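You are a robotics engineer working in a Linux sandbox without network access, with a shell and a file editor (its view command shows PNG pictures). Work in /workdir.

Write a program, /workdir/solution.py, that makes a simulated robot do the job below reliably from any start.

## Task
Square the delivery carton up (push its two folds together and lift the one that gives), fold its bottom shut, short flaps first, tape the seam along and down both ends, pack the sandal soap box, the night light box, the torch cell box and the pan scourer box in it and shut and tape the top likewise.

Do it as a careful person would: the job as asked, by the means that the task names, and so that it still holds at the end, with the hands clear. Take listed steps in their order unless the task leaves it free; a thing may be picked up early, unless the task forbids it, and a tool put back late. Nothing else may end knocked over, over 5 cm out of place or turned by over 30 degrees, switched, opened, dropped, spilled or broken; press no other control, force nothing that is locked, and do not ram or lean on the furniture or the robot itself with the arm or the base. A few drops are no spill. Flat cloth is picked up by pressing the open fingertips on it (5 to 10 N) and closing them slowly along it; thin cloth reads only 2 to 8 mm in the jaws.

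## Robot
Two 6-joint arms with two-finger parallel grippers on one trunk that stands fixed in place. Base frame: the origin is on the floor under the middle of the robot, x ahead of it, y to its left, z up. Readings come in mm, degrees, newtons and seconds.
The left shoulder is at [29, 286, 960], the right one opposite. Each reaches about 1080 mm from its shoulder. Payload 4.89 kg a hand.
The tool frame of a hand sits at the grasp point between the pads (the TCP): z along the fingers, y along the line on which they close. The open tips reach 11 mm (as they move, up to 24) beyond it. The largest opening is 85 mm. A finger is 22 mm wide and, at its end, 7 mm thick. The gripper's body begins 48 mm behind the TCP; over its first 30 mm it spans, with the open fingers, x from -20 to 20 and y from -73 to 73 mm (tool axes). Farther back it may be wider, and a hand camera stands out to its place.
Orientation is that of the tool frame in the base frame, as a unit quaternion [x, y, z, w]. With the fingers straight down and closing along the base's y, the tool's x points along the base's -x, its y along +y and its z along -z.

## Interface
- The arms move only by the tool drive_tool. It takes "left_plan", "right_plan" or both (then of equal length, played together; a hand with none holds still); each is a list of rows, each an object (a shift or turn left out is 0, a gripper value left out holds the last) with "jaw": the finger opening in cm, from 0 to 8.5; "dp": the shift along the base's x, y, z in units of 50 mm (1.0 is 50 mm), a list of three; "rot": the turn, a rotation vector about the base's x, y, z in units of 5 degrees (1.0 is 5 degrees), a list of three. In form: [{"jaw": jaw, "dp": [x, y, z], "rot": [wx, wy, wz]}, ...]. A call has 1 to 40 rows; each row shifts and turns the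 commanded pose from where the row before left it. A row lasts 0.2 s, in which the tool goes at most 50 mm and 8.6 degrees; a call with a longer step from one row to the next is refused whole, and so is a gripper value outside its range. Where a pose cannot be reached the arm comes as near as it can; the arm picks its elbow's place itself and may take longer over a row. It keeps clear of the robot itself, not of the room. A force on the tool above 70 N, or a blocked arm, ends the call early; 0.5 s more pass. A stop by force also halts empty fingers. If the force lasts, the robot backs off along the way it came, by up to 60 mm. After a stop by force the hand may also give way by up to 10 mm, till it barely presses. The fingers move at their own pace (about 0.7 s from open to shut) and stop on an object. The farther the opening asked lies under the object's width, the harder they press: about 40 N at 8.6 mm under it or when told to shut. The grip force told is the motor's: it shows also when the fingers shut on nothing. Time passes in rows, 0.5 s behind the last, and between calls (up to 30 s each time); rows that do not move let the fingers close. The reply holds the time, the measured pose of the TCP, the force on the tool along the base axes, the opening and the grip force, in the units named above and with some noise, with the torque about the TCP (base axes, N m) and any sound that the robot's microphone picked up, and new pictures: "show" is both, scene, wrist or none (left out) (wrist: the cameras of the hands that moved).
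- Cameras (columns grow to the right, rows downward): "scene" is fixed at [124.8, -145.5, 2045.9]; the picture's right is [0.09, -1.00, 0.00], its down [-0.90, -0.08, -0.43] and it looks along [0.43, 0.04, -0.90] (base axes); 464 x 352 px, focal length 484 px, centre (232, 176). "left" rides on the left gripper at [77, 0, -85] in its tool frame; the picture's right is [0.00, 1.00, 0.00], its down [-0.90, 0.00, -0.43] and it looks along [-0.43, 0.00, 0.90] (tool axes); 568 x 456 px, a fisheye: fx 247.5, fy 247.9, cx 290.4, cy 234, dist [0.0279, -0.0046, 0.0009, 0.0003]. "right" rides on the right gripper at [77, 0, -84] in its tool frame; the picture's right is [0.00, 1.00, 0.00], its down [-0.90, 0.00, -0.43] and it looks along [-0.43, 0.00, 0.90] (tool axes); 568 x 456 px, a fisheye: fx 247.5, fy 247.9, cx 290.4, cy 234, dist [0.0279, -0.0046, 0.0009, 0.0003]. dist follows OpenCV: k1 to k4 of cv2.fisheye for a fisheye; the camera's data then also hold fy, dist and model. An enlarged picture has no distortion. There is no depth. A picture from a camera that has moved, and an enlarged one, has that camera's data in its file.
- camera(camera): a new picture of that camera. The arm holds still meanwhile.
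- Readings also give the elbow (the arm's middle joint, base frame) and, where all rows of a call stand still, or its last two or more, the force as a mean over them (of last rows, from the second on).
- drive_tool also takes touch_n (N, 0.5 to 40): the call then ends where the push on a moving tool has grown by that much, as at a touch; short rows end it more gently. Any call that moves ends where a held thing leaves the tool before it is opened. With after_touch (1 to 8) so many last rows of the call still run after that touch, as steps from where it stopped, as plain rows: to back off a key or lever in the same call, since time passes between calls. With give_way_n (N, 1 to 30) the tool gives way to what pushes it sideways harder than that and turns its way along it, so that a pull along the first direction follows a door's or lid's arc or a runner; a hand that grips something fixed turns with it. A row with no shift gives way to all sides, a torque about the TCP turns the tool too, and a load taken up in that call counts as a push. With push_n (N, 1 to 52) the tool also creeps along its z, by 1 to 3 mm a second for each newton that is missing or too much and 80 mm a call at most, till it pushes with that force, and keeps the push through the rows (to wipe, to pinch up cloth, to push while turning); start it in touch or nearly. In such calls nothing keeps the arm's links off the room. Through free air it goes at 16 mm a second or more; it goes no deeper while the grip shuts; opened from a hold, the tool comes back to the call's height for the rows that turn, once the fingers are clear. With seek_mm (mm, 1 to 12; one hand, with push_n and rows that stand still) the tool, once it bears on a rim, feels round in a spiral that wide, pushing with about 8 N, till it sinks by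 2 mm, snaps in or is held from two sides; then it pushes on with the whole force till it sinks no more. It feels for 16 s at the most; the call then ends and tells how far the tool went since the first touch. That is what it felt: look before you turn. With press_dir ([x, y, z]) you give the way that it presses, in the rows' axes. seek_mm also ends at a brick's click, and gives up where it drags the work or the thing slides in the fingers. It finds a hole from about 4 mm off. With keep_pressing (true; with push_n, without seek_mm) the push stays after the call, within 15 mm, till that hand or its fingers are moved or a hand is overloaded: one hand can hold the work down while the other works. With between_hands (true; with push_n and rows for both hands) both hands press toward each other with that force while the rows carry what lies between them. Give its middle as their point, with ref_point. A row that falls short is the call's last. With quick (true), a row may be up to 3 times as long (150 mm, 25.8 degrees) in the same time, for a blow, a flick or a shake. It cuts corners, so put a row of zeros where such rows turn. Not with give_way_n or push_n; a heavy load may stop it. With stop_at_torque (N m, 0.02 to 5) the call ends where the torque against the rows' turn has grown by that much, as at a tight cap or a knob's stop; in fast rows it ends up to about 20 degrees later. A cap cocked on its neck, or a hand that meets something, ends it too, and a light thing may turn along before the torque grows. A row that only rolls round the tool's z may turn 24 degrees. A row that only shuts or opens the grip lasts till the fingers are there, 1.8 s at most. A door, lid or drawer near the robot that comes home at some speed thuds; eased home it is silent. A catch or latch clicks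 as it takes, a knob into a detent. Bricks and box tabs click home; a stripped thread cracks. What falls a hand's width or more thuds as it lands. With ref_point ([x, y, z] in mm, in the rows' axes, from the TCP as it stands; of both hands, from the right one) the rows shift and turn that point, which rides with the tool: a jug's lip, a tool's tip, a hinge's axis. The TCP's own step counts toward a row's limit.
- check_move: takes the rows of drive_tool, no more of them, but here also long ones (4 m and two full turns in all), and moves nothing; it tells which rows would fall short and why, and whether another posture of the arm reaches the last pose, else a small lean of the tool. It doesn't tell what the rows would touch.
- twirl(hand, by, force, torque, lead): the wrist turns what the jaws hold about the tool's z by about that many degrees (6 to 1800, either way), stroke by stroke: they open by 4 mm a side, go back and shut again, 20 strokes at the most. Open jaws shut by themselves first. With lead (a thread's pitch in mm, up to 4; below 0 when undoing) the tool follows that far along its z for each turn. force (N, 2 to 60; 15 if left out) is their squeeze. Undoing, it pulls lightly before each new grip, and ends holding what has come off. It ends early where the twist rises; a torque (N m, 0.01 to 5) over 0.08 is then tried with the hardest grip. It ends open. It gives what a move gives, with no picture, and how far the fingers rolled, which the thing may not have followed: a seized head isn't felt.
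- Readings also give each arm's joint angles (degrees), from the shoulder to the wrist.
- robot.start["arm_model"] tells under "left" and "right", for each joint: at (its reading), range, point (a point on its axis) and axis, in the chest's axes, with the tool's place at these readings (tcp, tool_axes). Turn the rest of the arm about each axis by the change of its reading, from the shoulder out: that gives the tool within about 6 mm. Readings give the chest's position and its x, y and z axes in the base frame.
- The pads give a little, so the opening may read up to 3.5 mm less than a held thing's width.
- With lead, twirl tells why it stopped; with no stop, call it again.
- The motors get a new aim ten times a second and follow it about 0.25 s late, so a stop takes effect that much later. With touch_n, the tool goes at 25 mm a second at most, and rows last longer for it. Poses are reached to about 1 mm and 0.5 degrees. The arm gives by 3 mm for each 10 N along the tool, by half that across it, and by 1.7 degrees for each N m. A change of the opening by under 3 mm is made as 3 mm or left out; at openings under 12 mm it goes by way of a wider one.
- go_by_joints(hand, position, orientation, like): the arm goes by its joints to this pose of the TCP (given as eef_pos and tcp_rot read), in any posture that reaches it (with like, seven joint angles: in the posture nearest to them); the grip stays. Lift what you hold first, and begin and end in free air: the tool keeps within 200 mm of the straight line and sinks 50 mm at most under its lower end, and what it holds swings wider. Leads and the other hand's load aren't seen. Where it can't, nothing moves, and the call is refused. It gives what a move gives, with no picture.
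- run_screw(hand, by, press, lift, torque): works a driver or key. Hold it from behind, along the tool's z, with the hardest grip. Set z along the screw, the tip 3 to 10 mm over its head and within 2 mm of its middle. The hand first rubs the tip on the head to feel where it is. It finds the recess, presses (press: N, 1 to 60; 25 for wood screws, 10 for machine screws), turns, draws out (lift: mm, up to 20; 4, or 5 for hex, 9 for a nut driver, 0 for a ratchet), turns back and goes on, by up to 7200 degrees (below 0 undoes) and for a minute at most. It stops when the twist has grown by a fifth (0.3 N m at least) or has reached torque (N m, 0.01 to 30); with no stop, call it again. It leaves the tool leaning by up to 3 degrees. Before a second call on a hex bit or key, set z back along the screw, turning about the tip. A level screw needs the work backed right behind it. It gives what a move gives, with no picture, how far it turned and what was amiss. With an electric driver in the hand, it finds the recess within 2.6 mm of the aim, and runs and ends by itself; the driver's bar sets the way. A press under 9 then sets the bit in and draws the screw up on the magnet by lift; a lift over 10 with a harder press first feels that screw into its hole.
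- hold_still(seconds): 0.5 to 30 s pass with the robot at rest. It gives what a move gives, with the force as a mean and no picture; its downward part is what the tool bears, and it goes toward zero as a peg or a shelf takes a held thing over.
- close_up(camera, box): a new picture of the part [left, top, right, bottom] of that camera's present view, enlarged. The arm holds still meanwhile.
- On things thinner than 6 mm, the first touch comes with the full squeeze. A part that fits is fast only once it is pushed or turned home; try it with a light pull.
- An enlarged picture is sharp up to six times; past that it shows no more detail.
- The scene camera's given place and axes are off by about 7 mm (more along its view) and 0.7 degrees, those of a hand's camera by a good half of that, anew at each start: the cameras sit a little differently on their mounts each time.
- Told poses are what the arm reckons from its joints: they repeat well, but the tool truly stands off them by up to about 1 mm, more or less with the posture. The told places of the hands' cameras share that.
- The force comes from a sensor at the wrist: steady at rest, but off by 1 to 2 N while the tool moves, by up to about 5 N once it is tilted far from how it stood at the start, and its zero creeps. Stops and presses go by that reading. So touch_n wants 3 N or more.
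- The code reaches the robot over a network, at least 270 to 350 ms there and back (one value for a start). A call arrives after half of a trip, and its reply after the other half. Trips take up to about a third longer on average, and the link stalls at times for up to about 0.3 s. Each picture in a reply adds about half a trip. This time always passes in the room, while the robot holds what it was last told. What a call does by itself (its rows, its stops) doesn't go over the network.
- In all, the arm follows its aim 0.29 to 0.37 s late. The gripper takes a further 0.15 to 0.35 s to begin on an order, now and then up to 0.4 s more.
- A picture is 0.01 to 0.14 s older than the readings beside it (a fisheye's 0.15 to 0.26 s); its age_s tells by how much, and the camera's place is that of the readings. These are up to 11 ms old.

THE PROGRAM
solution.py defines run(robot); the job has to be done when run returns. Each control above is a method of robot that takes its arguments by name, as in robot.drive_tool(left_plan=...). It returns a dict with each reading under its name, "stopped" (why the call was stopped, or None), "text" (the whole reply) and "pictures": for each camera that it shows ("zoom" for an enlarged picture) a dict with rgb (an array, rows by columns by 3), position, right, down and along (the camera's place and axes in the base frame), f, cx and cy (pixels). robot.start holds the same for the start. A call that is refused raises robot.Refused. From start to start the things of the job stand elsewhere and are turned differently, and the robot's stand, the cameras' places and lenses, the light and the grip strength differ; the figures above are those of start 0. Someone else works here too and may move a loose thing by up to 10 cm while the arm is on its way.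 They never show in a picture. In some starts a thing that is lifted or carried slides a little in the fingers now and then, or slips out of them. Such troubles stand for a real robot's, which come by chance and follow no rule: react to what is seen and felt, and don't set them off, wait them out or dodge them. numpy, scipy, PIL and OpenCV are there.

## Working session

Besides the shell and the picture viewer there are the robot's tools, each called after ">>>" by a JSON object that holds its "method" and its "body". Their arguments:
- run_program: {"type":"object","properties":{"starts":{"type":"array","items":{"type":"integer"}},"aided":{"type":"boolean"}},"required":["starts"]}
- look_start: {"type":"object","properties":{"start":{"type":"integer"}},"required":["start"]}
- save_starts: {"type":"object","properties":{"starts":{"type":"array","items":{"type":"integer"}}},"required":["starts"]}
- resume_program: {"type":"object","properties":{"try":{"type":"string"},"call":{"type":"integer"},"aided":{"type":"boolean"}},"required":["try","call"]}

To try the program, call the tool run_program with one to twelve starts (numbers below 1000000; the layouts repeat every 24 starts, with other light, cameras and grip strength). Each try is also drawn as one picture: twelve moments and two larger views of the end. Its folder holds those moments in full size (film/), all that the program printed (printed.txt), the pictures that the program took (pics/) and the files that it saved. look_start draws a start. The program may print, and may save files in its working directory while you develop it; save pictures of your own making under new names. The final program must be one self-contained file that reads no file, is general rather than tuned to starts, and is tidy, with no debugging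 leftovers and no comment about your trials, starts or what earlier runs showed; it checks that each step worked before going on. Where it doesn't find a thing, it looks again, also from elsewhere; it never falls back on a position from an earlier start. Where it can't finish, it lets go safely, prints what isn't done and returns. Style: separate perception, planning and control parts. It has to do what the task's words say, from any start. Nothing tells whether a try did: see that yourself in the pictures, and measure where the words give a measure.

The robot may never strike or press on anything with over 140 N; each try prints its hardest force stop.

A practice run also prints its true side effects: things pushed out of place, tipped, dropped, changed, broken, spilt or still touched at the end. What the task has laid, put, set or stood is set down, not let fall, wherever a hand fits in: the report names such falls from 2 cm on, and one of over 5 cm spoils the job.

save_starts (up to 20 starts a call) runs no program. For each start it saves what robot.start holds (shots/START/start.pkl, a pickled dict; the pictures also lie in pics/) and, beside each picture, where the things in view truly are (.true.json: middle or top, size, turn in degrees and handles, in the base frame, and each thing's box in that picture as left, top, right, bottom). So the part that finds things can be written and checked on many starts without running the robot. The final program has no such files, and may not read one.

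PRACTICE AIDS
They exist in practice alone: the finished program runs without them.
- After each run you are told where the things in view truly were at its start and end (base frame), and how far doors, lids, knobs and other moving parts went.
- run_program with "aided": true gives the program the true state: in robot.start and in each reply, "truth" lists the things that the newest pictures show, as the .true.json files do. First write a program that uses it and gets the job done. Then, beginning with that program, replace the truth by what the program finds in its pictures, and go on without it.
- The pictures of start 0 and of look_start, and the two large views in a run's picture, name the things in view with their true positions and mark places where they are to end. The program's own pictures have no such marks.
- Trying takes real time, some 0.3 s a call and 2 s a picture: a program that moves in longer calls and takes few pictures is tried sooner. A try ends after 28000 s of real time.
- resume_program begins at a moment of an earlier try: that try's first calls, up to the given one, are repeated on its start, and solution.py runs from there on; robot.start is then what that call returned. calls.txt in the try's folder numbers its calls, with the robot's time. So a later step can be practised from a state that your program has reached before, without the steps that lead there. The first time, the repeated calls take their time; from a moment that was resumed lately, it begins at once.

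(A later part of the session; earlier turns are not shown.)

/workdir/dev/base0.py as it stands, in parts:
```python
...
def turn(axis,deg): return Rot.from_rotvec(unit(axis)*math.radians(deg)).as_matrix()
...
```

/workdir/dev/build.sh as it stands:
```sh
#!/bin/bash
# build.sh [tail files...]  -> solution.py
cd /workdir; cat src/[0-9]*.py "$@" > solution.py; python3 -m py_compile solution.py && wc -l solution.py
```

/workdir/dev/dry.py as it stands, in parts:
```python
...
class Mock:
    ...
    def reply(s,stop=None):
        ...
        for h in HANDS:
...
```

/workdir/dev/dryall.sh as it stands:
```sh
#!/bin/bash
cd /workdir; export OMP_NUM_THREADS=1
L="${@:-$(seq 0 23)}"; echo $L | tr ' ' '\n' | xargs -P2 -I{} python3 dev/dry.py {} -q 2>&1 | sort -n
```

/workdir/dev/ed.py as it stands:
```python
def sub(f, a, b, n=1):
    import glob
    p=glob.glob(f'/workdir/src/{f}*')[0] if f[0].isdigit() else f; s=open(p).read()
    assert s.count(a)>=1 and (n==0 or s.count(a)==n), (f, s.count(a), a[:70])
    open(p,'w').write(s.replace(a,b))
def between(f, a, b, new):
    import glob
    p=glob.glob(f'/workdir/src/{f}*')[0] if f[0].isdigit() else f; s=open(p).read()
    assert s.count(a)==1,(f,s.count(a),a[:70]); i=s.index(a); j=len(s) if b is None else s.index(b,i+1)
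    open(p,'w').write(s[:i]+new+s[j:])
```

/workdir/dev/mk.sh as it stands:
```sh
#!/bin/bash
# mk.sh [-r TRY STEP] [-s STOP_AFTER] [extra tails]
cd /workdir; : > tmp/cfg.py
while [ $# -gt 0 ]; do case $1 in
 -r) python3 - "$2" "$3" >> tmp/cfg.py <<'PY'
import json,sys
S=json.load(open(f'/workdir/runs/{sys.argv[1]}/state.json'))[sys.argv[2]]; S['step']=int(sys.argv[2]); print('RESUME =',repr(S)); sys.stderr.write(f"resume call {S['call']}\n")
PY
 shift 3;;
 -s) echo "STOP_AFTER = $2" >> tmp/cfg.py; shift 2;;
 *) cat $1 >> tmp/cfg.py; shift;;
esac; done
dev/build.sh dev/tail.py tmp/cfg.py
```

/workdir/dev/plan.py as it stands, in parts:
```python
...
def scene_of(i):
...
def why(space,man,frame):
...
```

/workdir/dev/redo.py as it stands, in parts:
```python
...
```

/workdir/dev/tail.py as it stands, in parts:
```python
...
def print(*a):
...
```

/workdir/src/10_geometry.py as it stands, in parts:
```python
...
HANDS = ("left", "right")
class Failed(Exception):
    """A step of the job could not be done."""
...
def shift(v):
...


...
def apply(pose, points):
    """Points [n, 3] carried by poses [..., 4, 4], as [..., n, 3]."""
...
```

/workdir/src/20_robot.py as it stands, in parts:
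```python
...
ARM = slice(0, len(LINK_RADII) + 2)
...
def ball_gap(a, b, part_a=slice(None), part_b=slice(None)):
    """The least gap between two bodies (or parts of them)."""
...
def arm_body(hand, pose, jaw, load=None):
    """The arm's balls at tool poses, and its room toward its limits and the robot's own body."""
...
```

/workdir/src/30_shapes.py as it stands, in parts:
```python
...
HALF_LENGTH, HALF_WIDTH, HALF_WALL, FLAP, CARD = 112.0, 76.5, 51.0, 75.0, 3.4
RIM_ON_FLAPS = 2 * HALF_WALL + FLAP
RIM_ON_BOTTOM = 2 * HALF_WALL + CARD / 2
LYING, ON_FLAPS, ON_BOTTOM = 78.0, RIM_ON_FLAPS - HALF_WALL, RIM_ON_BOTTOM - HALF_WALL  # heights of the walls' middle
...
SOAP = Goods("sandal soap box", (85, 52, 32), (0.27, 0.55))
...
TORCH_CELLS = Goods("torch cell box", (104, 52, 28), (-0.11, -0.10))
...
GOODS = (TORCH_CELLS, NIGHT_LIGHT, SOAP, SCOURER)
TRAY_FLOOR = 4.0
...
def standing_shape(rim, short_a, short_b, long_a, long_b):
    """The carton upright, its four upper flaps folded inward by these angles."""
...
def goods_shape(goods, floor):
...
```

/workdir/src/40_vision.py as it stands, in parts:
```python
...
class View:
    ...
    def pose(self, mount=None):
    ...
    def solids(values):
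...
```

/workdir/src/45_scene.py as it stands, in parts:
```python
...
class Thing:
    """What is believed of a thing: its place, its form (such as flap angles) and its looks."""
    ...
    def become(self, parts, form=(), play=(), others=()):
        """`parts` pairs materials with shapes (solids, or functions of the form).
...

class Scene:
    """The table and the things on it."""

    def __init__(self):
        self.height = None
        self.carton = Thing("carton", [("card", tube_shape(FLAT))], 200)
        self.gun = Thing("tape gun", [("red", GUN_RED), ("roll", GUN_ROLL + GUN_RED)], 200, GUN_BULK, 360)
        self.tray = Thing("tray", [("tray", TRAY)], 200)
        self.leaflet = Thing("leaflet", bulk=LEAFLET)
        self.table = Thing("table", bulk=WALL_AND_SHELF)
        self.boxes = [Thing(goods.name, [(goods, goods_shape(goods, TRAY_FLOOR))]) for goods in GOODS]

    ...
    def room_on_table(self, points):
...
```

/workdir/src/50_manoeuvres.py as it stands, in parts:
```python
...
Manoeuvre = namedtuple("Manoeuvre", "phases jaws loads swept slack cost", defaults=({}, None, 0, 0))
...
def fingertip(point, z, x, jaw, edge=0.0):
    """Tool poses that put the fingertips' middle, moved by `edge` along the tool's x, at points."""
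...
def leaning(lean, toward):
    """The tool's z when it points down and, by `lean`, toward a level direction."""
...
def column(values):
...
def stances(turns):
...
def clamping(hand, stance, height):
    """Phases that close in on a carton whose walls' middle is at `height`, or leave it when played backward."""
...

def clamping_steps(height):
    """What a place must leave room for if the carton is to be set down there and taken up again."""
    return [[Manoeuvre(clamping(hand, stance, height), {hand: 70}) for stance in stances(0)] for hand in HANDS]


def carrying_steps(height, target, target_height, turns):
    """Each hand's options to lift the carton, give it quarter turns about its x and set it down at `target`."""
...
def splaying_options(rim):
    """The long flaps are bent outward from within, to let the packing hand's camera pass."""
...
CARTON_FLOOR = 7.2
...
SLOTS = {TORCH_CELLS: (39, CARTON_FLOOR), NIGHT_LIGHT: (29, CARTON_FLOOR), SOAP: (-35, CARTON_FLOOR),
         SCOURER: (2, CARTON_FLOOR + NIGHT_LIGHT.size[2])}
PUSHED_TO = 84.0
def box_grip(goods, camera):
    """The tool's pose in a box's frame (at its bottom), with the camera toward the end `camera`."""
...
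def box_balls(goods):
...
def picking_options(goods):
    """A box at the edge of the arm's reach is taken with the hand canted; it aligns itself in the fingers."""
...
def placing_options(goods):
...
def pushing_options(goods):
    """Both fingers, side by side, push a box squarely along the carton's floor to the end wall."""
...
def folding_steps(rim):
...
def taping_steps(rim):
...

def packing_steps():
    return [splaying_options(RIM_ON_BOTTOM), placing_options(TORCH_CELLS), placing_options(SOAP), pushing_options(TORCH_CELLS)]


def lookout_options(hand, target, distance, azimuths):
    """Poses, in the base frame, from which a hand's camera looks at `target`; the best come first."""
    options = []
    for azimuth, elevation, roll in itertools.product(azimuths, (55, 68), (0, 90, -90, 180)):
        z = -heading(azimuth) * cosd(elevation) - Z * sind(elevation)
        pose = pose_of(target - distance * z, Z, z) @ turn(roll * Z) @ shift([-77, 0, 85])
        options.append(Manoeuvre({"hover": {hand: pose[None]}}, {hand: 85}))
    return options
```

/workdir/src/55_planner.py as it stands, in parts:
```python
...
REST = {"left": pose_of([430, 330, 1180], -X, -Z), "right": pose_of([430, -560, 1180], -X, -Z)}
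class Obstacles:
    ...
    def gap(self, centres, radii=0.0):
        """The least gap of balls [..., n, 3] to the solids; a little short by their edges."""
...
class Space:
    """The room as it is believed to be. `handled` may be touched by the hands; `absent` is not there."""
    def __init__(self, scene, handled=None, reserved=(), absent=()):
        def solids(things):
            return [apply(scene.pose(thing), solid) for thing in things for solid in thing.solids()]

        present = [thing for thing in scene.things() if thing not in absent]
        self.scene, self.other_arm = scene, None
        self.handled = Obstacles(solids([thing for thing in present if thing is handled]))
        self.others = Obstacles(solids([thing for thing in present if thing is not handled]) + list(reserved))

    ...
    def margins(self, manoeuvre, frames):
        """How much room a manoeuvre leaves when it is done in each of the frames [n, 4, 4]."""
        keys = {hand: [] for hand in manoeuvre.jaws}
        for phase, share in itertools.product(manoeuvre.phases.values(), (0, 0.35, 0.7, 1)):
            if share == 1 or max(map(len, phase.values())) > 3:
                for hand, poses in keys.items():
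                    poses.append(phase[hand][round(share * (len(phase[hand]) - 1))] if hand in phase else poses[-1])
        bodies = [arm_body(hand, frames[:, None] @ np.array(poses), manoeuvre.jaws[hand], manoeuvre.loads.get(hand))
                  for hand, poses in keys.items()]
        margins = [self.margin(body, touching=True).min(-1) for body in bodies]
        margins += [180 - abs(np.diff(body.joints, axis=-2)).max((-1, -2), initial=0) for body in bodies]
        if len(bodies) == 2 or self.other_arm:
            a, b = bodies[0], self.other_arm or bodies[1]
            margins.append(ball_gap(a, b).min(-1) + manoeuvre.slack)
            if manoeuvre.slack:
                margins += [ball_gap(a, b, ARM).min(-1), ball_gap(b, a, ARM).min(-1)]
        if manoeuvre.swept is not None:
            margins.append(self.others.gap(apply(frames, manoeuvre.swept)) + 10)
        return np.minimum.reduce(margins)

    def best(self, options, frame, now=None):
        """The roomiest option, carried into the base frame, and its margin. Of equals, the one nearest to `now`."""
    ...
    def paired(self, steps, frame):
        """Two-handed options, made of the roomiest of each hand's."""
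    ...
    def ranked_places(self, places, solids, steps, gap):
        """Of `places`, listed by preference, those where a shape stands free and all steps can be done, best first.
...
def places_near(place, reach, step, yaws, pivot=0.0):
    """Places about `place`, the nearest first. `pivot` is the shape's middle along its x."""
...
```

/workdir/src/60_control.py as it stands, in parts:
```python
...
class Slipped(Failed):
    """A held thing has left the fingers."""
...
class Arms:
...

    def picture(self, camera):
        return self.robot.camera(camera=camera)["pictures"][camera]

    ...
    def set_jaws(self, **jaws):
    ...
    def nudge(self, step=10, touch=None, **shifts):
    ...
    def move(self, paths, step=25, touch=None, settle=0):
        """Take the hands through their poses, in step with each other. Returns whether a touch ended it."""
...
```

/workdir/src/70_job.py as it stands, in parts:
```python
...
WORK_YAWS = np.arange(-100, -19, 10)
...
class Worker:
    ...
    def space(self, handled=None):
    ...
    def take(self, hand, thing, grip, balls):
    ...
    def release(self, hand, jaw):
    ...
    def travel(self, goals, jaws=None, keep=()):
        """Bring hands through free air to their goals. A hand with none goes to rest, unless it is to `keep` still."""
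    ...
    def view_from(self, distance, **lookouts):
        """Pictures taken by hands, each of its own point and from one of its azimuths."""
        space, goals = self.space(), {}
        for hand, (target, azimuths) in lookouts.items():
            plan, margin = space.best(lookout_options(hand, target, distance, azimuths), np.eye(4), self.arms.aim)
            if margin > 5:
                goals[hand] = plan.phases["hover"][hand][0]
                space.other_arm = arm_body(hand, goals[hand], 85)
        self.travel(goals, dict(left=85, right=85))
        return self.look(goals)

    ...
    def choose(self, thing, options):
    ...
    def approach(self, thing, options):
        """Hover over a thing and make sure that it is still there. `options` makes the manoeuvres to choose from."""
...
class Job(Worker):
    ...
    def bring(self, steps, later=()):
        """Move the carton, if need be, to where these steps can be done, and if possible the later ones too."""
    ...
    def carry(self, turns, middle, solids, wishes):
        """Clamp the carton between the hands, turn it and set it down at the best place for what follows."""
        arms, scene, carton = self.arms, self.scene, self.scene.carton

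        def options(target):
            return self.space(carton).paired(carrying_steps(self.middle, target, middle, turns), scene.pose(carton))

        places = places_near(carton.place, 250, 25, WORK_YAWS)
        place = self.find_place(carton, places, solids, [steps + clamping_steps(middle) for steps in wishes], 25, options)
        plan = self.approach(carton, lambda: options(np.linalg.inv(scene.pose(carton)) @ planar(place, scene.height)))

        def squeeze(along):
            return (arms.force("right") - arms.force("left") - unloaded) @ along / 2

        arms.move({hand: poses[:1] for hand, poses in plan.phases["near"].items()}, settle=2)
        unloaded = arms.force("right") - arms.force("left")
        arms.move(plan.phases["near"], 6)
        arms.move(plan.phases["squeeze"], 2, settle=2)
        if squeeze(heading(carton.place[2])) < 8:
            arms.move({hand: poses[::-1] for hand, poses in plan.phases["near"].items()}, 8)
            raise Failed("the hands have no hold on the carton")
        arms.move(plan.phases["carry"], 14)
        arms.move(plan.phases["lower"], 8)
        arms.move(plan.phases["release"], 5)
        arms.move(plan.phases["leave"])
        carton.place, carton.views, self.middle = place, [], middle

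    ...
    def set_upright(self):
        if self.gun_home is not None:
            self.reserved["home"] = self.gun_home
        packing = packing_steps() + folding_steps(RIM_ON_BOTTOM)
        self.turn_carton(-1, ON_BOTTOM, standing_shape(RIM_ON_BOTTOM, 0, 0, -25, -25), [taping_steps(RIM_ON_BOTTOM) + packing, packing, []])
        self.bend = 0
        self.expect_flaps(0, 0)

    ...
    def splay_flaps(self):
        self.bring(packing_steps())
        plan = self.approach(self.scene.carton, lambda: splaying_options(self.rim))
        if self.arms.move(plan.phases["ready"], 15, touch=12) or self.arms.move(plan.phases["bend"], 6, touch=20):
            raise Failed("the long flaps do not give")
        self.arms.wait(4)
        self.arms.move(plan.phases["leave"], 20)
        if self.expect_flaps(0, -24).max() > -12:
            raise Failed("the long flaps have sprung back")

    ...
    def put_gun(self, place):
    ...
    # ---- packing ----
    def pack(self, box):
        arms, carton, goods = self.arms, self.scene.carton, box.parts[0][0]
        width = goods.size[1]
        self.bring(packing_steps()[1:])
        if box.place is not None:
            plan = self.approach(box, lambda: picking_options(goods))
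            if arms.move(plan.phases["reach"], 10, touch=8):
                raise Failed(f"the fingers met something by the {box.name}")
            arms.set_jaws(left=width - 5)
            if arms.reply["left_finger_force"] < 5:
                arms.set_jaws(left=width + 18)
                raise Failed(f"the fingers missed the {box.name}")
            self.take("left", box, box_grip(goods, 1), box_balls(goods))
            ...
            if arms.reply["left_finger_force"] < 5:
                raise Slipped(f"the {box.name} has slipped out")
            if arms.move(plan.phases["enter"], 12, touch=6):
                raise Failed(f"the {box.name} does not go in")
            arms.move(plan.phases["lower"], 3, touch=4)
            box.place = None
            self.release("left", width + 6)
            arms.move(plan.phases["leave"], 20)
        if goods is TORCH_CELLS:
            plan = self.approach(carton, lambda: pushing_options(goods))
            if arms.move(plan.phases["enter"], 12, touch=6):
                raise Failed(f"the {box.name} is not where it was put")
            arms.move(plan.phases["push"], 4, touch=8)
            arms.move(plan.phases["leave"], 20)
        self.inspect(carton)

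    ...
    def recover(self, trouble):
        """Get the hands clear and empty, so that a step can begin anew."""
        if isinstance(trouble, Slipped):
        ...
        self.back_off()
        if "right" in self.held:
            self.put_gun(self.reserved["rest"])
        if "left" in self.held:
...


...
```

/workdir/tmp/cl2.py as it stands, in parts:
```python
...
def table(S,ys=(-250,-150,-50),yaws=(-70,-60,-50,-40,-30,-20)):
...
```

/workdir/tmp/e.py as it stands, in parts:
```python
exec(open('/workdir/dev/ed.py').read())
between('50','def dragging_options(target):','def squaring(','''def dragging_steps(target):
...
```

```bash
cd /workdir && cat dev/rv.py dev/once.py dev/mont.py; ls runs | tail -12; ls runs/038_start24
```

```text
# run views: V=rviews(run); V[call] -> View (call numbers as in log.txt)
import sys; __name__='x'
exec(open('/workdir/dev/redo.py').read())
exec(open('/workdir/dev/plan.py').read().split('\n',2)[2])
import os
def rviews(run):
    S=json.load(open(f'/workdir/runs/{run}/state.json')); S=S[max(S,key=int)]
    cams={k:Camera() for k in S['cams']}
    for k,(m,h) in S['cams'].items(): cams[k].mount,cams[k].table_hue=np.array(m),np.array(h)
    calls=[int(l.split()[0]) for l in open(f'/workdir/runs/{run}/log.txt') if re.match(r'  \d+ cam ',l)]
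    files=[f for f in sorted(glob.glob(f'/workdir/runs/{run}/pics/*.png')) if not os.path.basename(f).startswith('000')]
    files=files[len(files)-len(calls):]
    class L(dict):
        def __missing__(s,c): f=files[calls.index(c)]; s[c]=View(pic(f),cams[f[:-4].split('_')[-1]]); return s[c]
    v=L(); v.calls=calls; return v
def logcalls(run,pat):
    "camera calls that precede log lines matching pat"
    out=[];cur=[];prev=False
    for l in open(f'/workdir/runs/{run}/log.txt'):
        if re.match(r'  \d+ cam ',l): cur=(cur if prev else [])+[int(l.split()[0])]; prev=True
        else:
            prev=False
            if re.search(pat,l): out.append((cur,l))
    return out
def nums(s): return np.array([float(x) for x in re.findall(r'-?\d+\.?\d*',s)])
def gray(a): return cv2.resize(cv2.cvtColor((a*255).astype(np.uint8),cv2.COLOR_GRAY2BGR),None,fx=2,fy=2)
def toolof(v): return v.told@np.linalg.inv(pose_of([77,0,-84.5],Y,[-0.43,0,0.9]))


def _run(robot):
    job = Job(robot)
    for name, step in job.steps(): step()
import sys,cv2,numpy as np,os
def mont(files,out,cols=3,h=456,labels=True):
    ims=[]
    for f in files:
        rot=f.endswith('@'); f=f.rstrip('@')
        im=cv2.imread(f)
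        if rot: im=im[::-1,::-1].copy()
        s=h/im.shape[0]; im=cv2.resize(im,None,fx=s,fy=s,interpolation=cv2.INTER_CUBIC if s>1 else cv2.INTER_AREA)
        if labels: cv2.putText(im,os.path.basename(f)[:-4],(3,14),0,0.45,(0,255,255),1)
        ims.append(im)
    w=max(i.shape[1] for i in ims)
    ims=[np.pad(i,((0,h-i.shape[0]),(0,w-i.shape[1]),(0,0))) for i in ims]
    while len(ims)%cols: ims.append(np.zeros_like(ims[0]))
    cv2.imwrite(out,np.vstack([np.hstack(ims[i:i+cols]) for i in range(0,len(ims),cols)]))
if __name__=='__main__':
    mont(sys.argv[3:],'/workdir/tmp/m.png',int(sys.argv[1]),int(sys.argv[2]))
032_start10
033_start1
034_start1
035_start1
036_start1
037_start1
038_start24
038_start27
038_start36
038_start37
038_start44
038_start45
calls.txt
film
film.png
log.txt
pics
printed.txt
solution.py
state.json
texts.txt
```

View /workdir/tmp/m.png

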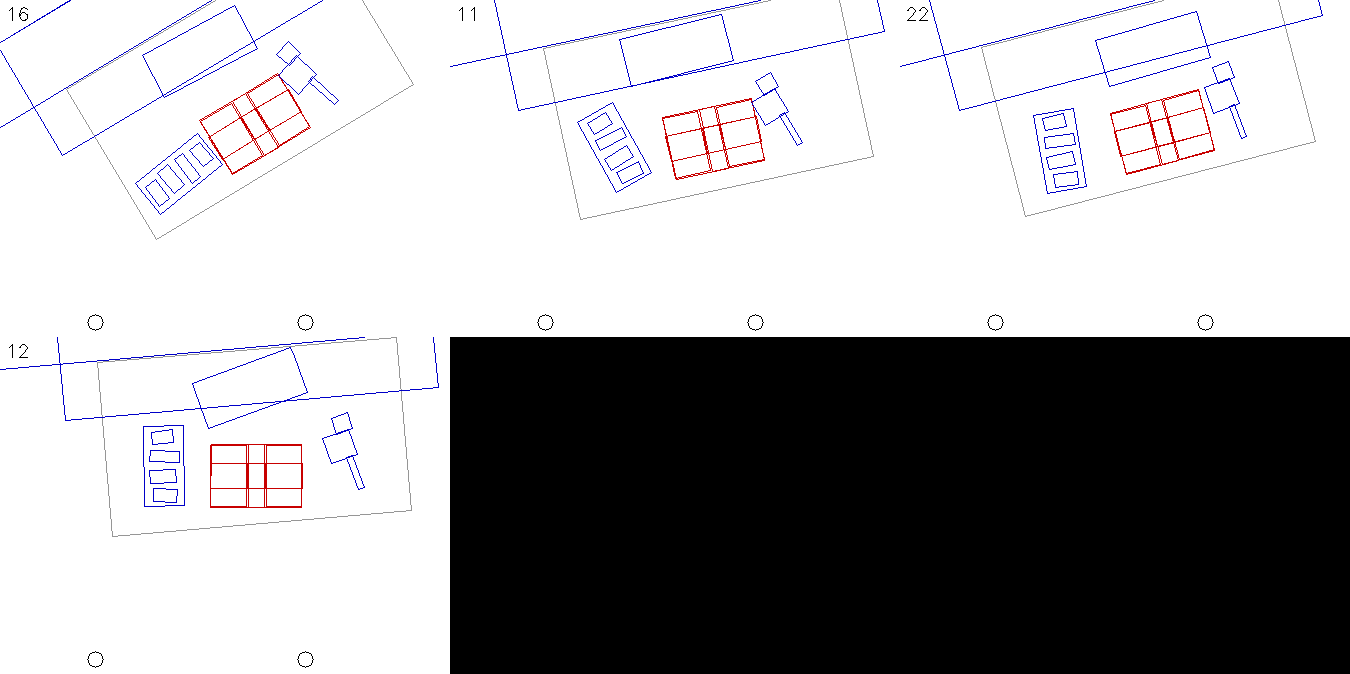

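```bash
cd /workdir && cat > tmp/t16.py <<'E'
import sys; sys.argv=['x']; __name__='x'
exec(open('/workdir/dev/plan.py').read())
sc=scene_of(16); sc.carton.become([("card", tube_shape)], [90], [20])
for gun in (True,False):
  if not gun: sc.gun.place=None
  for pl in ([745,-223,-50],[747,-200,-80],[700,-250,-60],[720,-300,-60]):
    sc.carton.place=np.array(pl,float); sp=Space(sc,sc.carton)
    st=carrying_steps(LYING,np.eye(4),ON_FLAPS,1)
    o=sp.paired(st,sc.pose(sc.carton)); ms=[sp.margins(x,sc.pose(sc.carton)[None])[0] for x in o]
    print(gun,pl,np.round(ms),why(sp,o[int(np.argmax(ms))],sc.pose(sc.carton)))
  sc.carton.place=np.array([745,-223,-50.]); sp=Space(sc,sc.carton)
  f,t=folding_steps(RIM_ON_FLAPS),taping_steps(RIM_ON_FLAPS)
  for n,w in (('tf',t+f),('f',f),('t',t),('-',[])):
    print(n,[(p.round().tolist(),round(m)) for p,m in itertools.islice(sp.ranked_places(places_near(sc.carton.place,250,25,WORK_YAWS),standing_shape(RIM_ON_FLAPS,0,0,0,0),w+clamping_steps(ON_FLAPS),25),3)])
E
OMP_NUM_THREADS=1 python3 tmp/t16.py
```

```text
True [745, -223, -50] [-123. -153. -123. -153.] {'rroom': (-123, 'leave')}
True [747, -200, -80] [15. 15. 15. 15.] {}
True [700, -250, -60] [-48. -48. -48. -48.] {'rroom': (-48, 'leave')}
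True [720, -300, -60] [ -67. -101.  -67. -101.] {'rroom': (-67, 'leave')}
tf [([720.0, -248.0, -40.0], 4), ([695.0, -173.0, -30.0], 3), ([695.0, -248.0, -50.0], 2)]
f [([720.0, -248.0, -60.0], 16), ([745.0, -248.0, -50.0], 14), ([745.0, -223.0, -80.0], 11)]
t [([745.0, -248.0, -40.0], 4), ([720.0, -223.0, -30.0], 4), ([720.0, -248.0, -40.0], 4)]
- [([770.0, -223.0, -60.0], 25), ([770.0, -248.0, -50.0], 25), ([770.0, -248.0, -60.0], 25)]
False [745, -223, -50] [-123. -153. -123. -153.] {'rroom': (-123, 'leave')}
False [747, -200, -80] [15. 15. 15. 15.] {}
False [700, -250, -60] [-48. -48. -48. -48.] {'rroom': (-48, 'leave')}
False [720, -300, -60] [ -67. -101.  -67. -101.] {'rroom': (-67, 'leave')}
tf [([720.0, -248.0, -40.0], 4), ([695.0, -173.0, -30.0], 3), ([695.0, -248.0, -50.0], 2)]
f [([720.0, -248.0, -60.0], 16), ([745.0, -248.0, -50.0], 14), ([745.0, -223.0, -80.0], 11)]
t [([745.0, -248.0, -40.0], 4), ([720.0, -223.0, -30.0], 4), ([720.0, -248.0, -40.0], 4)]
- [([770.0, -223.0, -60.0], 25), ([770.0, -248.0, -50.0], 25), ([770.0, -248.0, -60.0], 25)]
```

```bash
cd /workdir && python3 - <<'E'
exec(open('/workdir/dev/ed.py').read())
sub('50','''def clamping_steps(height):
    """What a place must leave room for if the carton is to be set down there and taken up again."""
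    return [[Manoeuvre(clamping(hand, stance, height), {hand: 70}) for stance in stances(0)] for hand in HANDS]
''','''def landing_steps(height, turns):
    """What a place must leave room for if the carton is to be set down there after so many quarter turns."""
    return [[Manoeuvre(clamping(hand, np.add(stance, [0, 0, 90 * turns]), height), {hand: 70}) for stance in stances(turns)]
            for hand in HANDS]
''')
sub('70','steps + clamping_steps(middle) for','steps + landing_steps(middle, turns) for')
sub('70','''        self.bring(packing_steps()[1:])
''','''        self.bring([placing_options(goods)] + [pushing_options(goods)] * (goods is TORCH_CELLS), packing_steps()[1:])
''')
E
dev/dryall.sh 16 11 22 12
```

```text
11 ok t971 calls252 pics96 cpu79 make[828,-105,-70] stan[730,-183,-90] tape~[705,-183,-40] lay ~[680,-183,-70] lay [680,-183,-80] set [705,-183,-80] open~[630,-133,-90] tape~[730,-183,-40] {} pack the :lift=3
12 ok t933 calls242 pics92 cpu82 stan[745,-154,-90] tape~[745,-154,-50] lay ~[695,-154,-80] lay [695,-154,-80] set [720,-104,-100] pack~[670,-79,-90] tape~[745,-129,-40] {} pack the :lift=4
16 FAILED open the top there is no place to work on the carton ['make[745,-223,-50]', 'stan[747,-225,-80]', 'tape~[722,-250,-40]', 'lay ~[747,-225,-80]', 'lay [747,-250,-70]', 'set ~[722,-275,-70]', 'set [772,-225,-60]'] []
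22 ok t949 calls250 pics96 cpu72 make[776,-159,-70] stan[716,-200,-80] tape~[716,-100,-40] lay ~[691,-100,-80] lay [691,-150,-80] set [716,-100,-90] pack~[716,-100,-60] tape~[741,-125,-40] {} pack the :push=2
```

```bash
cd /workdir && cat > tmp/t16.py <<'E'
import sys; sys.argv=['x']; __name__='x'
exec(open('/workdir/dev/plan.py').read())
sc=scene_of(16); sc.carton.become([("card", functools.partial(standing_shape,RIM_ON_BOTTOM))], [0,0,0,0], [4]*4)
print(sc.table.place, sc.tray.place, sc.gun.place)
for pl in ([772,-225,-60],[722,-200,-60],[700,-175,-60],[700,-150,-80],[720,-150,-100],[700,-175,-30]):
    sc.carton.place=np.array(pl,float); sp=Space(sc,sc.carton); F=sc.pose(sc.carton)
    print(pl,'table',sc.room_on_table(apply(F,np.vstack(sc.carton.solids()))).min().round(),'gap',sp.others.gap(apply(F,np.vstack(sc.carton.solids()))).round())
    for n,o in zip(('splay','torch','soap','push','short','long'),packing_steps()+folding_steps(RIM_ON_BOTTOM)):
        ms=[sp.margins(x,F[None])[0] for x in o]
        print('   ',n,np.round(ms),why(sp,o[int(np.argmax(ms))],F))
E
OMP_NUM_THREADS=1 python3 tmp/t16.py
```

```text
[1001.5 -160.3   31. ] [655.  83.  39.] [ 979.4 -502.3   47.2]
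[772, -225, -60] table 40.0 gap 52.0
    splay [6. 8.] {'lroom': (8, 'bend')}
    torch [ -99. -129.] {'lroom': (-99, 'leave'), 'lown': (8, 'lower')}
    soap [-48. -64.] {'lroom': (-48, 'hover')}
    push [-105. -105.] {'lroom': (-105, 'leave')}
    short [46.] {}
    long [-48.   1.] {'lroom': (1, 'ready')}
[722, -200, -60] table 10.0 gap 1.0
    splay [50. 63.] {}
    torch [-48. -77.] {'lroom': (-48, 'leave'), 'lown': (11, 'lower')}
    soap [ 15. -48.] {}
    push [-54. -54.] {'lroom': (-54, 'leave')}
    short [49.] {}
    long [10. 57.] {}
[700, -175, -60] table 4.0 gap -7.0
    splay [67. 74.] {}
    torch [-48. -48.] {'lroom': (-48, 'hover'), 'lown': (12, 'lower')}
    soap [15. 20.] {}
    push [-48. -48.] {'lroom': (-48, 'hover')}
    short [49.] {}
    long [27. 57.] {}
[700, -150, -80] table -17.0 gap -7.0
    splay [74. 56.] {}
    torch [  7. -48.] {'lown': (7, 'lower')}
    soap [10. 14.] {'lroom': (14, 'leave')}
    push [-4. -4.] {'lroom': (-4, 'leave')}
    short [27.] {}
    long [66. 44.] {}
[720, -150, -100] table -20.0 gap -7.0
    splay [ 74. -48.] {}
    torch [  3. -54.] {'lown': (3, 'lower')}
    soap [  6. -48.] {'lown': (6, 'lower')}
    push [-48. -48.] {'lroom': (-48, 'leave')}
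    short [27.] {}
    long [ 66. -48.] {}
[700, -175, -30] table -40.0 gap 13.0
    splay [10. 67.] {}
    torch [-48. -48.] {'lroom': (-48, 'hover')}
    soap [22. 22.] {}
    push [-48. -48.] {'lroom': (-48, 'hover')}
    short [32.] {}
    long [-48.  33.] {}
```

```bash
cd /workdir && python3 - <<'E'
exec(open('/workdir/dev/ed.py').read())
between('50','def placing_options(goods):','def folding_steps(rim):','''def placing_options(goods):
    """At the edge of the arm's reach a box is canted on its lower edge, where the carton's near end leaves room for that."""
    (x, floor), edge = SLOTS[goods], goods.size[1] / 2 * X
    above = RIM_ON_BOTTOM + FLAP + 25

    def at(camera, cant, *heights):
        return dict(left=np.array([shift(x * X - edge + Z * height) @ turn(-cant * (1 + (height == above)) * Y)
                                   @ shift(edge) @ turn(90 * Z) @ box_grip(goods, camera) for height in heights]))
    return [Manoeuvre({"hover": at(*way, above), "enter": at(*way, floor + 50), "lower": at(*way, floor),
                       "leave": at(*way, floor + 30, above)}, dict(left=goods.size[1] + 6), cost=way[1])
            for way in itertools.product((1, -1), (0, 7, 14) if x > 0 else (0,))]


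def pushing_options(goods):
    """Both fingers, side by side, push a box squarely along the carton's floor to the end wall."""
    start, end = (x - goods.size[1] / 2 - 11 for x in (SLOTS[goods][0] - 6, PUSHED_TO))

    def at(lean, xs, heights):
        return dict(left=fingertip(X * column(xs) + Z * column(heights), leaning(column(lean), X), -X, 40))
    above, low = RIM_ON_BOTTOM + FLAP + 45, CARTON_FLOOR + 10
    return [Manoeuvre({"hover": at(lean - 4, start + 2 * lean, above), "enter": at(-4, start, [low + 110, low]), "push": at(lean, end, low),
                       "leave": at([lean, lean], [end - 12, end - 20], [low + 10, above])}, dict(left=40), cost=lean / 2) for lean in (0, 8, 16)]


''')
E
sed -i 's/for pl in (.*):/for pl in ([772,-225,-60],[747,-225,-60],[747,-225,-80],[747,-200,-60],[735,-215,-70],[722,-225,-40]):/' tmp/t16.py; OMP_NUM_THREADS=1 python3 tmp/t16.py
```

```text
[1001.5 -160.3   31. ] [655.  83.  39.] [ 979.4 -502.3   47.2]
[772, -225, -60] table 40.0 gap 52.0
    splay [6. 8.] {'lroom': (8, 'bend')}
    torch [ -99.  -48.  -48. -129.  -66.  -48.] {'lroom': (-48, 'hover'), 'lown': (0, 'lower')}
    soap [-48. -64.] {'lroom': (-48, 'hover')}
    push [-105.  -73.  -56.] {'lroom': (-71, 'enter'), 'lown': (-11, 'push')}
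    short [46.] {}
    long [-48.   1.] {'lroom': (1, 'ready')}
[747, -225, -60] table 18.0 gap 36.0
    splay [29. 28.] {}
    torch [ -82.  -48.  -12. -111.  -48.  -48.] {'lroom': (10, 'enter'), 'lown': (-12, 'lower')}
    soap [-48. -48.] {'lroom': (-48, 'hover')}
    push [-88. -55. -48.] {'lroom': (-53, 'enter'), 'lown': (-15, 'push')}
    short [52.] {}
    long [-48.  22.] {}
[747, -225, -80] table -15.0 gap 50.0
    splay [ 74. -48.] {}
    torch [ -62.  -48.   -8. -120.  -64.  -48.] {'lown': (-8, 'lower')}
    soap [-27. -66.] {'lroom': (-27, 'leave'), 'lown': (10, 'lower')}
    push [-84. -56. -48.] {'lroom': (-51, 'enter'), 'lown': (-6, 'push')}
    short [39.] {}
    long [ 38. -48.] {}
[747, -200, -60] table 31.0 gap 16.0
    splay [27. 42.] {}
    torch [-65. -15. -12. -95. -48.   1.] {'lroom': (1, 'enter'), 'lown': (4, 'lower')}
    soap [  3. -48.] {'lroom': (3, 'leave')}
    push [-71. -48. -48.] {'lroom': (-48, 'hover'), 'lown': (5, 'push')}
    short [47.] {}
    long [-48.  36.] {}
[735, -215, -70] table -5.0 gap 37.0
    splay [64. 18.] {}
    torch [ -57.    0.  -11. -101.  -48.  -48.] {'lroom': (3, 'enter'), 'lown': (0, 'lower')}
    soap [  7. -48.] {'lroom': (7, 'leave'), 'lown': (13, 'lower')}
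    push [-71. -48. -48.] {'lroom': (-48, 'hover'), 'lown': (6, 'push')}
    short [49.] {}
    long [22.  9.] {}
[722, -225, -40] table -34.0 gap 5.0
    splay [13. 74.] {}
    torch [-83. -48.  -8. -78. -48.  -1.] {'lown': (-1, 'lower')}
    soap [-48. -48.] {'lroom': (-48, 'hover')}
    push [-71. -48. -48.] {'lroom': (-48, 'hover'), 'lown': (3, 'push')}
    short [40.] {}
    long [-48.  37.] {}
```

```bash
cd /workdir && python3 - <<'E'
exec(open('/workdir/dev/ed.py').read())
between('50','def picking_options(goods):','def folding_steps(rim):','''def picking_options(goods, hand):
    """A box at the edge of the arm's reach is taken with the hand canted; it aligns itself in the fingers."""
    top = shift(Z * goods.size[2])

    def at(camera, cant, *heights):
        canted = shift(TRAY_FLOOR * Z) @ top @ turn(cant * X) @ np.linalg.inv(top)
        return {hand: canted @ shift(Z * column(heights)) @ box_grip(goods, camera)}
    return [Manoeuvre({"hover": at(*way, 75), "reach": at(*way, 25, 0), "lift": at(*way, 20, 100)},
                      {hand: goods.size[1] + 18}, cost=abs(way[1]) / 2)
            for way in itertools.product((1, -1), (0, 8, -8, 16, -16))]


def placing_options(goods, hands):
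    x, floor = SLOTS[goods]

    def at(hand, camera, *heights):
        return {hand: shift(x * X + Z * column(heights)) @ turn(90 * Z) @ box_grip(goods, camera)}
    above = RIM_ON_BOTTOM + FLAP + 25
    return [Manoeuvre({"hover": at(*way, above), "enter": at(*way, floor + 50), "lower": at(*way, floor),
                       "leave": at(*way, floor + 30, above)}, {way[0]: goods.size[1] + 6}) for way in itertools.product(hands, (1, -1))]


def pushing_options(goods):
    """Both fingers, side by side, push a box squarely along the carton's floor to the end wall."""
    start, end = (x - goods.size[1] / 2 - 11 for x in (SLOTS[goods][0] - 6, PUSHED_TO))

    def at(hand, lean, xs, heights):
        return {hand: fingertip(X * column(xs) + Z * column(heights), leaning(lean, -X), -X, 40)}
    above, low = RIM_ON_BOTTOM + FLAP + 45, CARTON_FLOOR + 10
    return [Manoeuvre({"hover": at(hand, lean, start, above), "enter": at(hand, lean, start, low), "push": at(hand, 0, end, low),
                       "leave": at(hand, 0, [end - 12, end - 20], [low + 10, above])}, {hand: 40}) for lean in (4, 0) for hand in HANDS]


''')
E
cat > tmp/t16.py <<'E'
import sys; sys.argv=['x']; __name__='x'
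exec(open('/workdir/dev/plan.py').read())
for i in range(24):
    sc=scene_of(i); sc.carton.place=None
    print(i,[[round(Space(sc,b).best(picking_options(b.parts[0][0],h),sc.pose(b))[1]) for h in HANDS] for b in sc.boxes])
sc=scene_of(16); sc.carton.become([("card", functools.partial(standing_shape,RIM_ON_BOTTOM))], [0,0,-24,-24], [4]*4)
for pl in ([772,-225,-60],[747,-225,-60],[747,-225,-80],[747,-200,-60],[735,-215,-70],[722,-225,-40]):
    sc.carton.place=np.array(pl,float); sp=Space(sc,sc.carton); F=sc.pose(sc.carton)
    print(pl)
    for n,o in zip(('torch','soap','push'),(placing_options(TORCH_CELLS,['right']),placing_options(SOAP,['right']),pushing_options(TORCH_CELLS))):
        ms=[sp.margins(x,F[None])[0] for x in o]
        print('   ',n,np.round(ms),why(sp,o[int(np.argmax(ms))],F))
E
OMP_NUM_THREADS=1 python3 tmp/t16.py
```

```text
0 [[8, 8], [12, 12], [11, 11], [11, 11]]
1 [[7, 7], [12, 12], [10, 10], [11, 11]]
2 [[5, 4], [13, 12], [10, 12], [8, 8]]
3 [[6, 7], [12, 12], [9, 9], [10, 10]]
4 [[8, 8], [12, 12], [10, 10], [11, 11]]
5 [[7, 6], [14, 13], [14, 14], [9, 10]]
6 [[7, 7], [12, 12], [9, 9], [10, 10]]
7 [[6, 6], [12, 12], [10, 10], [10, 10]]
8 [[7, 7], [12, 12], [10, 10], [10, 10]]
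9 [[5, 5], [15, 15], [13, 13], [8, 8]]
10 [[5, 5], [12, 12], [11, 11], [8, 8]]
11 [[3, 3], [12, 11], [9, -48], [6, 6]]
12 [[4, 4], [12, 10], [6, -59], [7, 7]]
13 [[5, 5], [12, 12], [11, 11], [8, 8]]
14 [[6, 6], [12, 12], [9, 6], [10, 10]]
15 [[7, 7], [12, 12], [10, 10], [11, 11]]
16 [[7, 6], [12, 12], [11, 11], [10, 10]]
17 [[6, 6], [12, 12], [11, 11], [10, 10]]
18 [[6, 6], [12, 12], [11, 10], [9, 9]]
19 [[6, 6], [12, 12], [11, 11], [10, 10]]
20 [[8, 7], [12, 12], [10, 10], [11, 11]]
21 [[5, 7], [13, 13], [13, 13], [9, -3]]
22 [[6, 6], [12, 11], [10, -48], [9, 9]]
23 [[6, 6], [12, 12], [10, 10], [9, 9]]
[772, -225, -60]
    torch [30. 27.] {}
    soap [34. 29.] {}
    push [-105.   23. -105.   23.] {}
[747, -225, -60]
    torch [30. 27.] {}
    soap [34. 29.] {}
    push [-88.  23. -88.  23.] {}
[747, -225, -80]
    torch [ 6. 16.] {}
    soap [-19.  15.] {}
    push [-84.  20. -84.  19.] {}
[747, -200, -60]
    torch [30. 27.] {}
    soap [31. 28.] {}
    push [-71.  23. -71.  23.] {}
[735, -215, -70]
    torch [26. 22.] {}
    soap [15. 22.] {}
    push [-71.  23. -71.  23.] {}
[722, -225, -40]
    torch [27. 30.] {}
    soap [31. 34.] {}
    push [-71.  23. -71.  23.] {}
```

```bash
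cd /workdir && python3 - <<'E'
exec(open('/workdir/dev/ed.py').read())
between('50','def packing_steps():','def lookout_options','')
sub('50','''{way[0]: goods.size[1] + 6}) for way in itertools.product(hands, (1, -1))]''','''{way[0]: goods.size[1] + 6}, cost=10 * (way[0] == "right"))
            for way in itertools.product(hands, (1, -1))]''')
sub('55','''        if len(bodies) == 2 or self.other_arm:
            a, b = bodies[0], self.other_arm or bodies[1]
            margins.append(ball_gap(a, b).min(-1) + manoeuvre.slack)
            if manoeuvre.slack:
                margins += [ball_gap(a, b, ARM).min(-1), ball_gap(b, a, ARM).min(-1)]
''','''        a, b = bodies + [self.idle[hand] for hand in HANDS if hand not in keys]
        margins.append(ball_gap(a, b).min(-1) + manoeuvre.slack)
        if manoeuvre.slack:
            margins += [ball_gap(a, b, ARM).min(-1), ball_gap(b, a, ARM).min(-1)]
''')
sub('55','''        self.scene, self.other_arm = scene, None
''','''        self.scene, self.idle = scene, {hand: arm_body(hand, REST[hand], 85) for hand in HANDS}
''')
sub('70','space.other_arm = arm_body','space.idle[hand] = arm_body')
sub('70','''        packing = packing_steps() + folding_steps(RIM_ON_BOTTOM)
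''','''        packing = [splaying_options(RIM_ON_BOTTOM)] + self.packing_steps(self.scene.boxes) + folding_steps(RIM_ON_BOTTOM)
''')
sub('70','''        self.bring(packing_steps())
''','''        self.bring([splaying_options(self.rim)], self.packing_steps(self.scene.boxes))
''')
between('70','    def pack(self, box):','        if goods is TORCH_CELLS:','''    def picking_hands(self, box):
        margins = {hand: self.space(box).best(picking_options(box.goods, hand), self.scene.pose(box))[1] for hand in HANDS}
        return [hand for hand in HANDS if margins[hand] > min(2, max(margins.values()) - 1)]

    def packing_steps(self, boxes):
        placing = [placing_options(box.goods, self.picking_hands(box)) for box in boxes if box.place is not None]
        return placing + [pushing_options(box.goods) for box in boxes if box.goods is TORCH_CELLS]

    def pack(self, box):
        arms, carton, goods = self.arms, self.scene.carton, box.goods
        width = goods.size[1]
        self.bring(self.packing_steps([box]), self.packing_steps(self.scene.boxes))
        if box.place is not None:
            hand, = self.choose(carton, placing_options(goods, self.picking_hands(box))).jaws
            plan = self.approach(box, lambda: picking_options(goods, hand))
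            if arms.move(plan.phases["reach"], 10, touch=8):
                raise Failed(f"the fingers met something by the {box.name}")
            arms.set_jaws(**{hand: width - 5})
            if not arms.grips(hand):
                arms.set_jaws(**{hand: width + 18})
                raise Failed(f"the fingers missed the {box.name}")
            self.take(hand, box, box_grip(goods, 1), box_balls(goods))
            arms.move(plan.phases["lift"], 15)

            plan = self.approach(carton, lambda: placing_options(goods, [hand]))
            if not arms.grips(hand):
                raise Slipped(f"the {box.name} has slipped out")
            if arms.move(plan.phases["enter"], 12, touch=6):
                raise Failed(f"the {box.name} does not go in")
            arms.move(plan.phases["lower"], 3, touch=4)
            box.place = None
            self.release(hand, width + 6)
            arms.move(plan.phases["leave"], 20)
''')
sub('60','''    def picture(self, camera):''','''    def grips(self, hand):
        return self.reply[f"{hand}_finger_force"] > 5

    def picture(self, camera):''')
between('70','''        if "right" in self.held:
            self.put_gun''','\n\ndef run','''        for hand, (thing, grip, _) in list(self.held.items()):
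            if thing is self.scene.gun:
                self.put_gun(self.reserved["rest"])
            else:
                down = self.scene.pose(thing) @ shift(TRAY_FLOOR * Z) @ grip
                self.travel({hand: shift(120 * Z) @ down})
                self.arms.move({hand: down[None]}, 5, touch=5)
                self.release(hand, self.arms.width(hand) + 18)
                self.arms.nudge(20, **{hand: 100 * Z})
''')
sub('45','''class Scene:
''','''class Box(Thing):
    def __init__(self, goods):
        super().__init__(goods.name, [(goods, goods_shape(goods, TRAY_FLOOR))])
        self.goods = goods


class Scene:
''')
sub('45','[Thing(goods.name, [(goods, goods_shape(goods, TRAY_FLOOR))]) for goods in GOODS]','[Box(goods) for goods in GOODS]')
E
time dev/dryall.sh 16 11 22 12
```

```text
11 ok t911 calls232 pics88 cpu72 make[828,-105,-70] stan[730,-183,-90] tape~[705,-183,-40] lay ~[680,-183,-70] lay [680,-183,-80] set [730,-158,-50] {} pack the :lift=2
12 ok t936 calls241 pics92 cpu75 stan[745,-154,-90] tape~[745,-154,-50] lay ~[695,-154,-80] lay [695,-154,-80] set [745,-154,-50] pack~[695,-79,-90] tape~[745,-129,-40] {} pack the :lift=2
16 ok t967 calls259 pics100 cpu106 make[745,-223,-50] stan[747,-225,-80] tape~[722,-250,-40] lay ~[747,-225,-80] lay [747,-250,-70] set ~[722,-275,-70] set [772,-225,-60] fold~[772,-225,-50] tape~[747,-250,-40] {'tray': (1, 'square th')}
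22 ok t899 calls232 pics88 cpu64 make[776,-159,-70] stan[716,-200,-80] tape~[716,-100,-40] lay ~[691,-100,-80] lay [691,-150,-80] set [741,-100,-50] {}
real	3m1.867s
user	5m13.021s
sys	0m3.511s
```

```bash
cd /workdir && dev/mk.sh
```

```text
2170 solution.py
```

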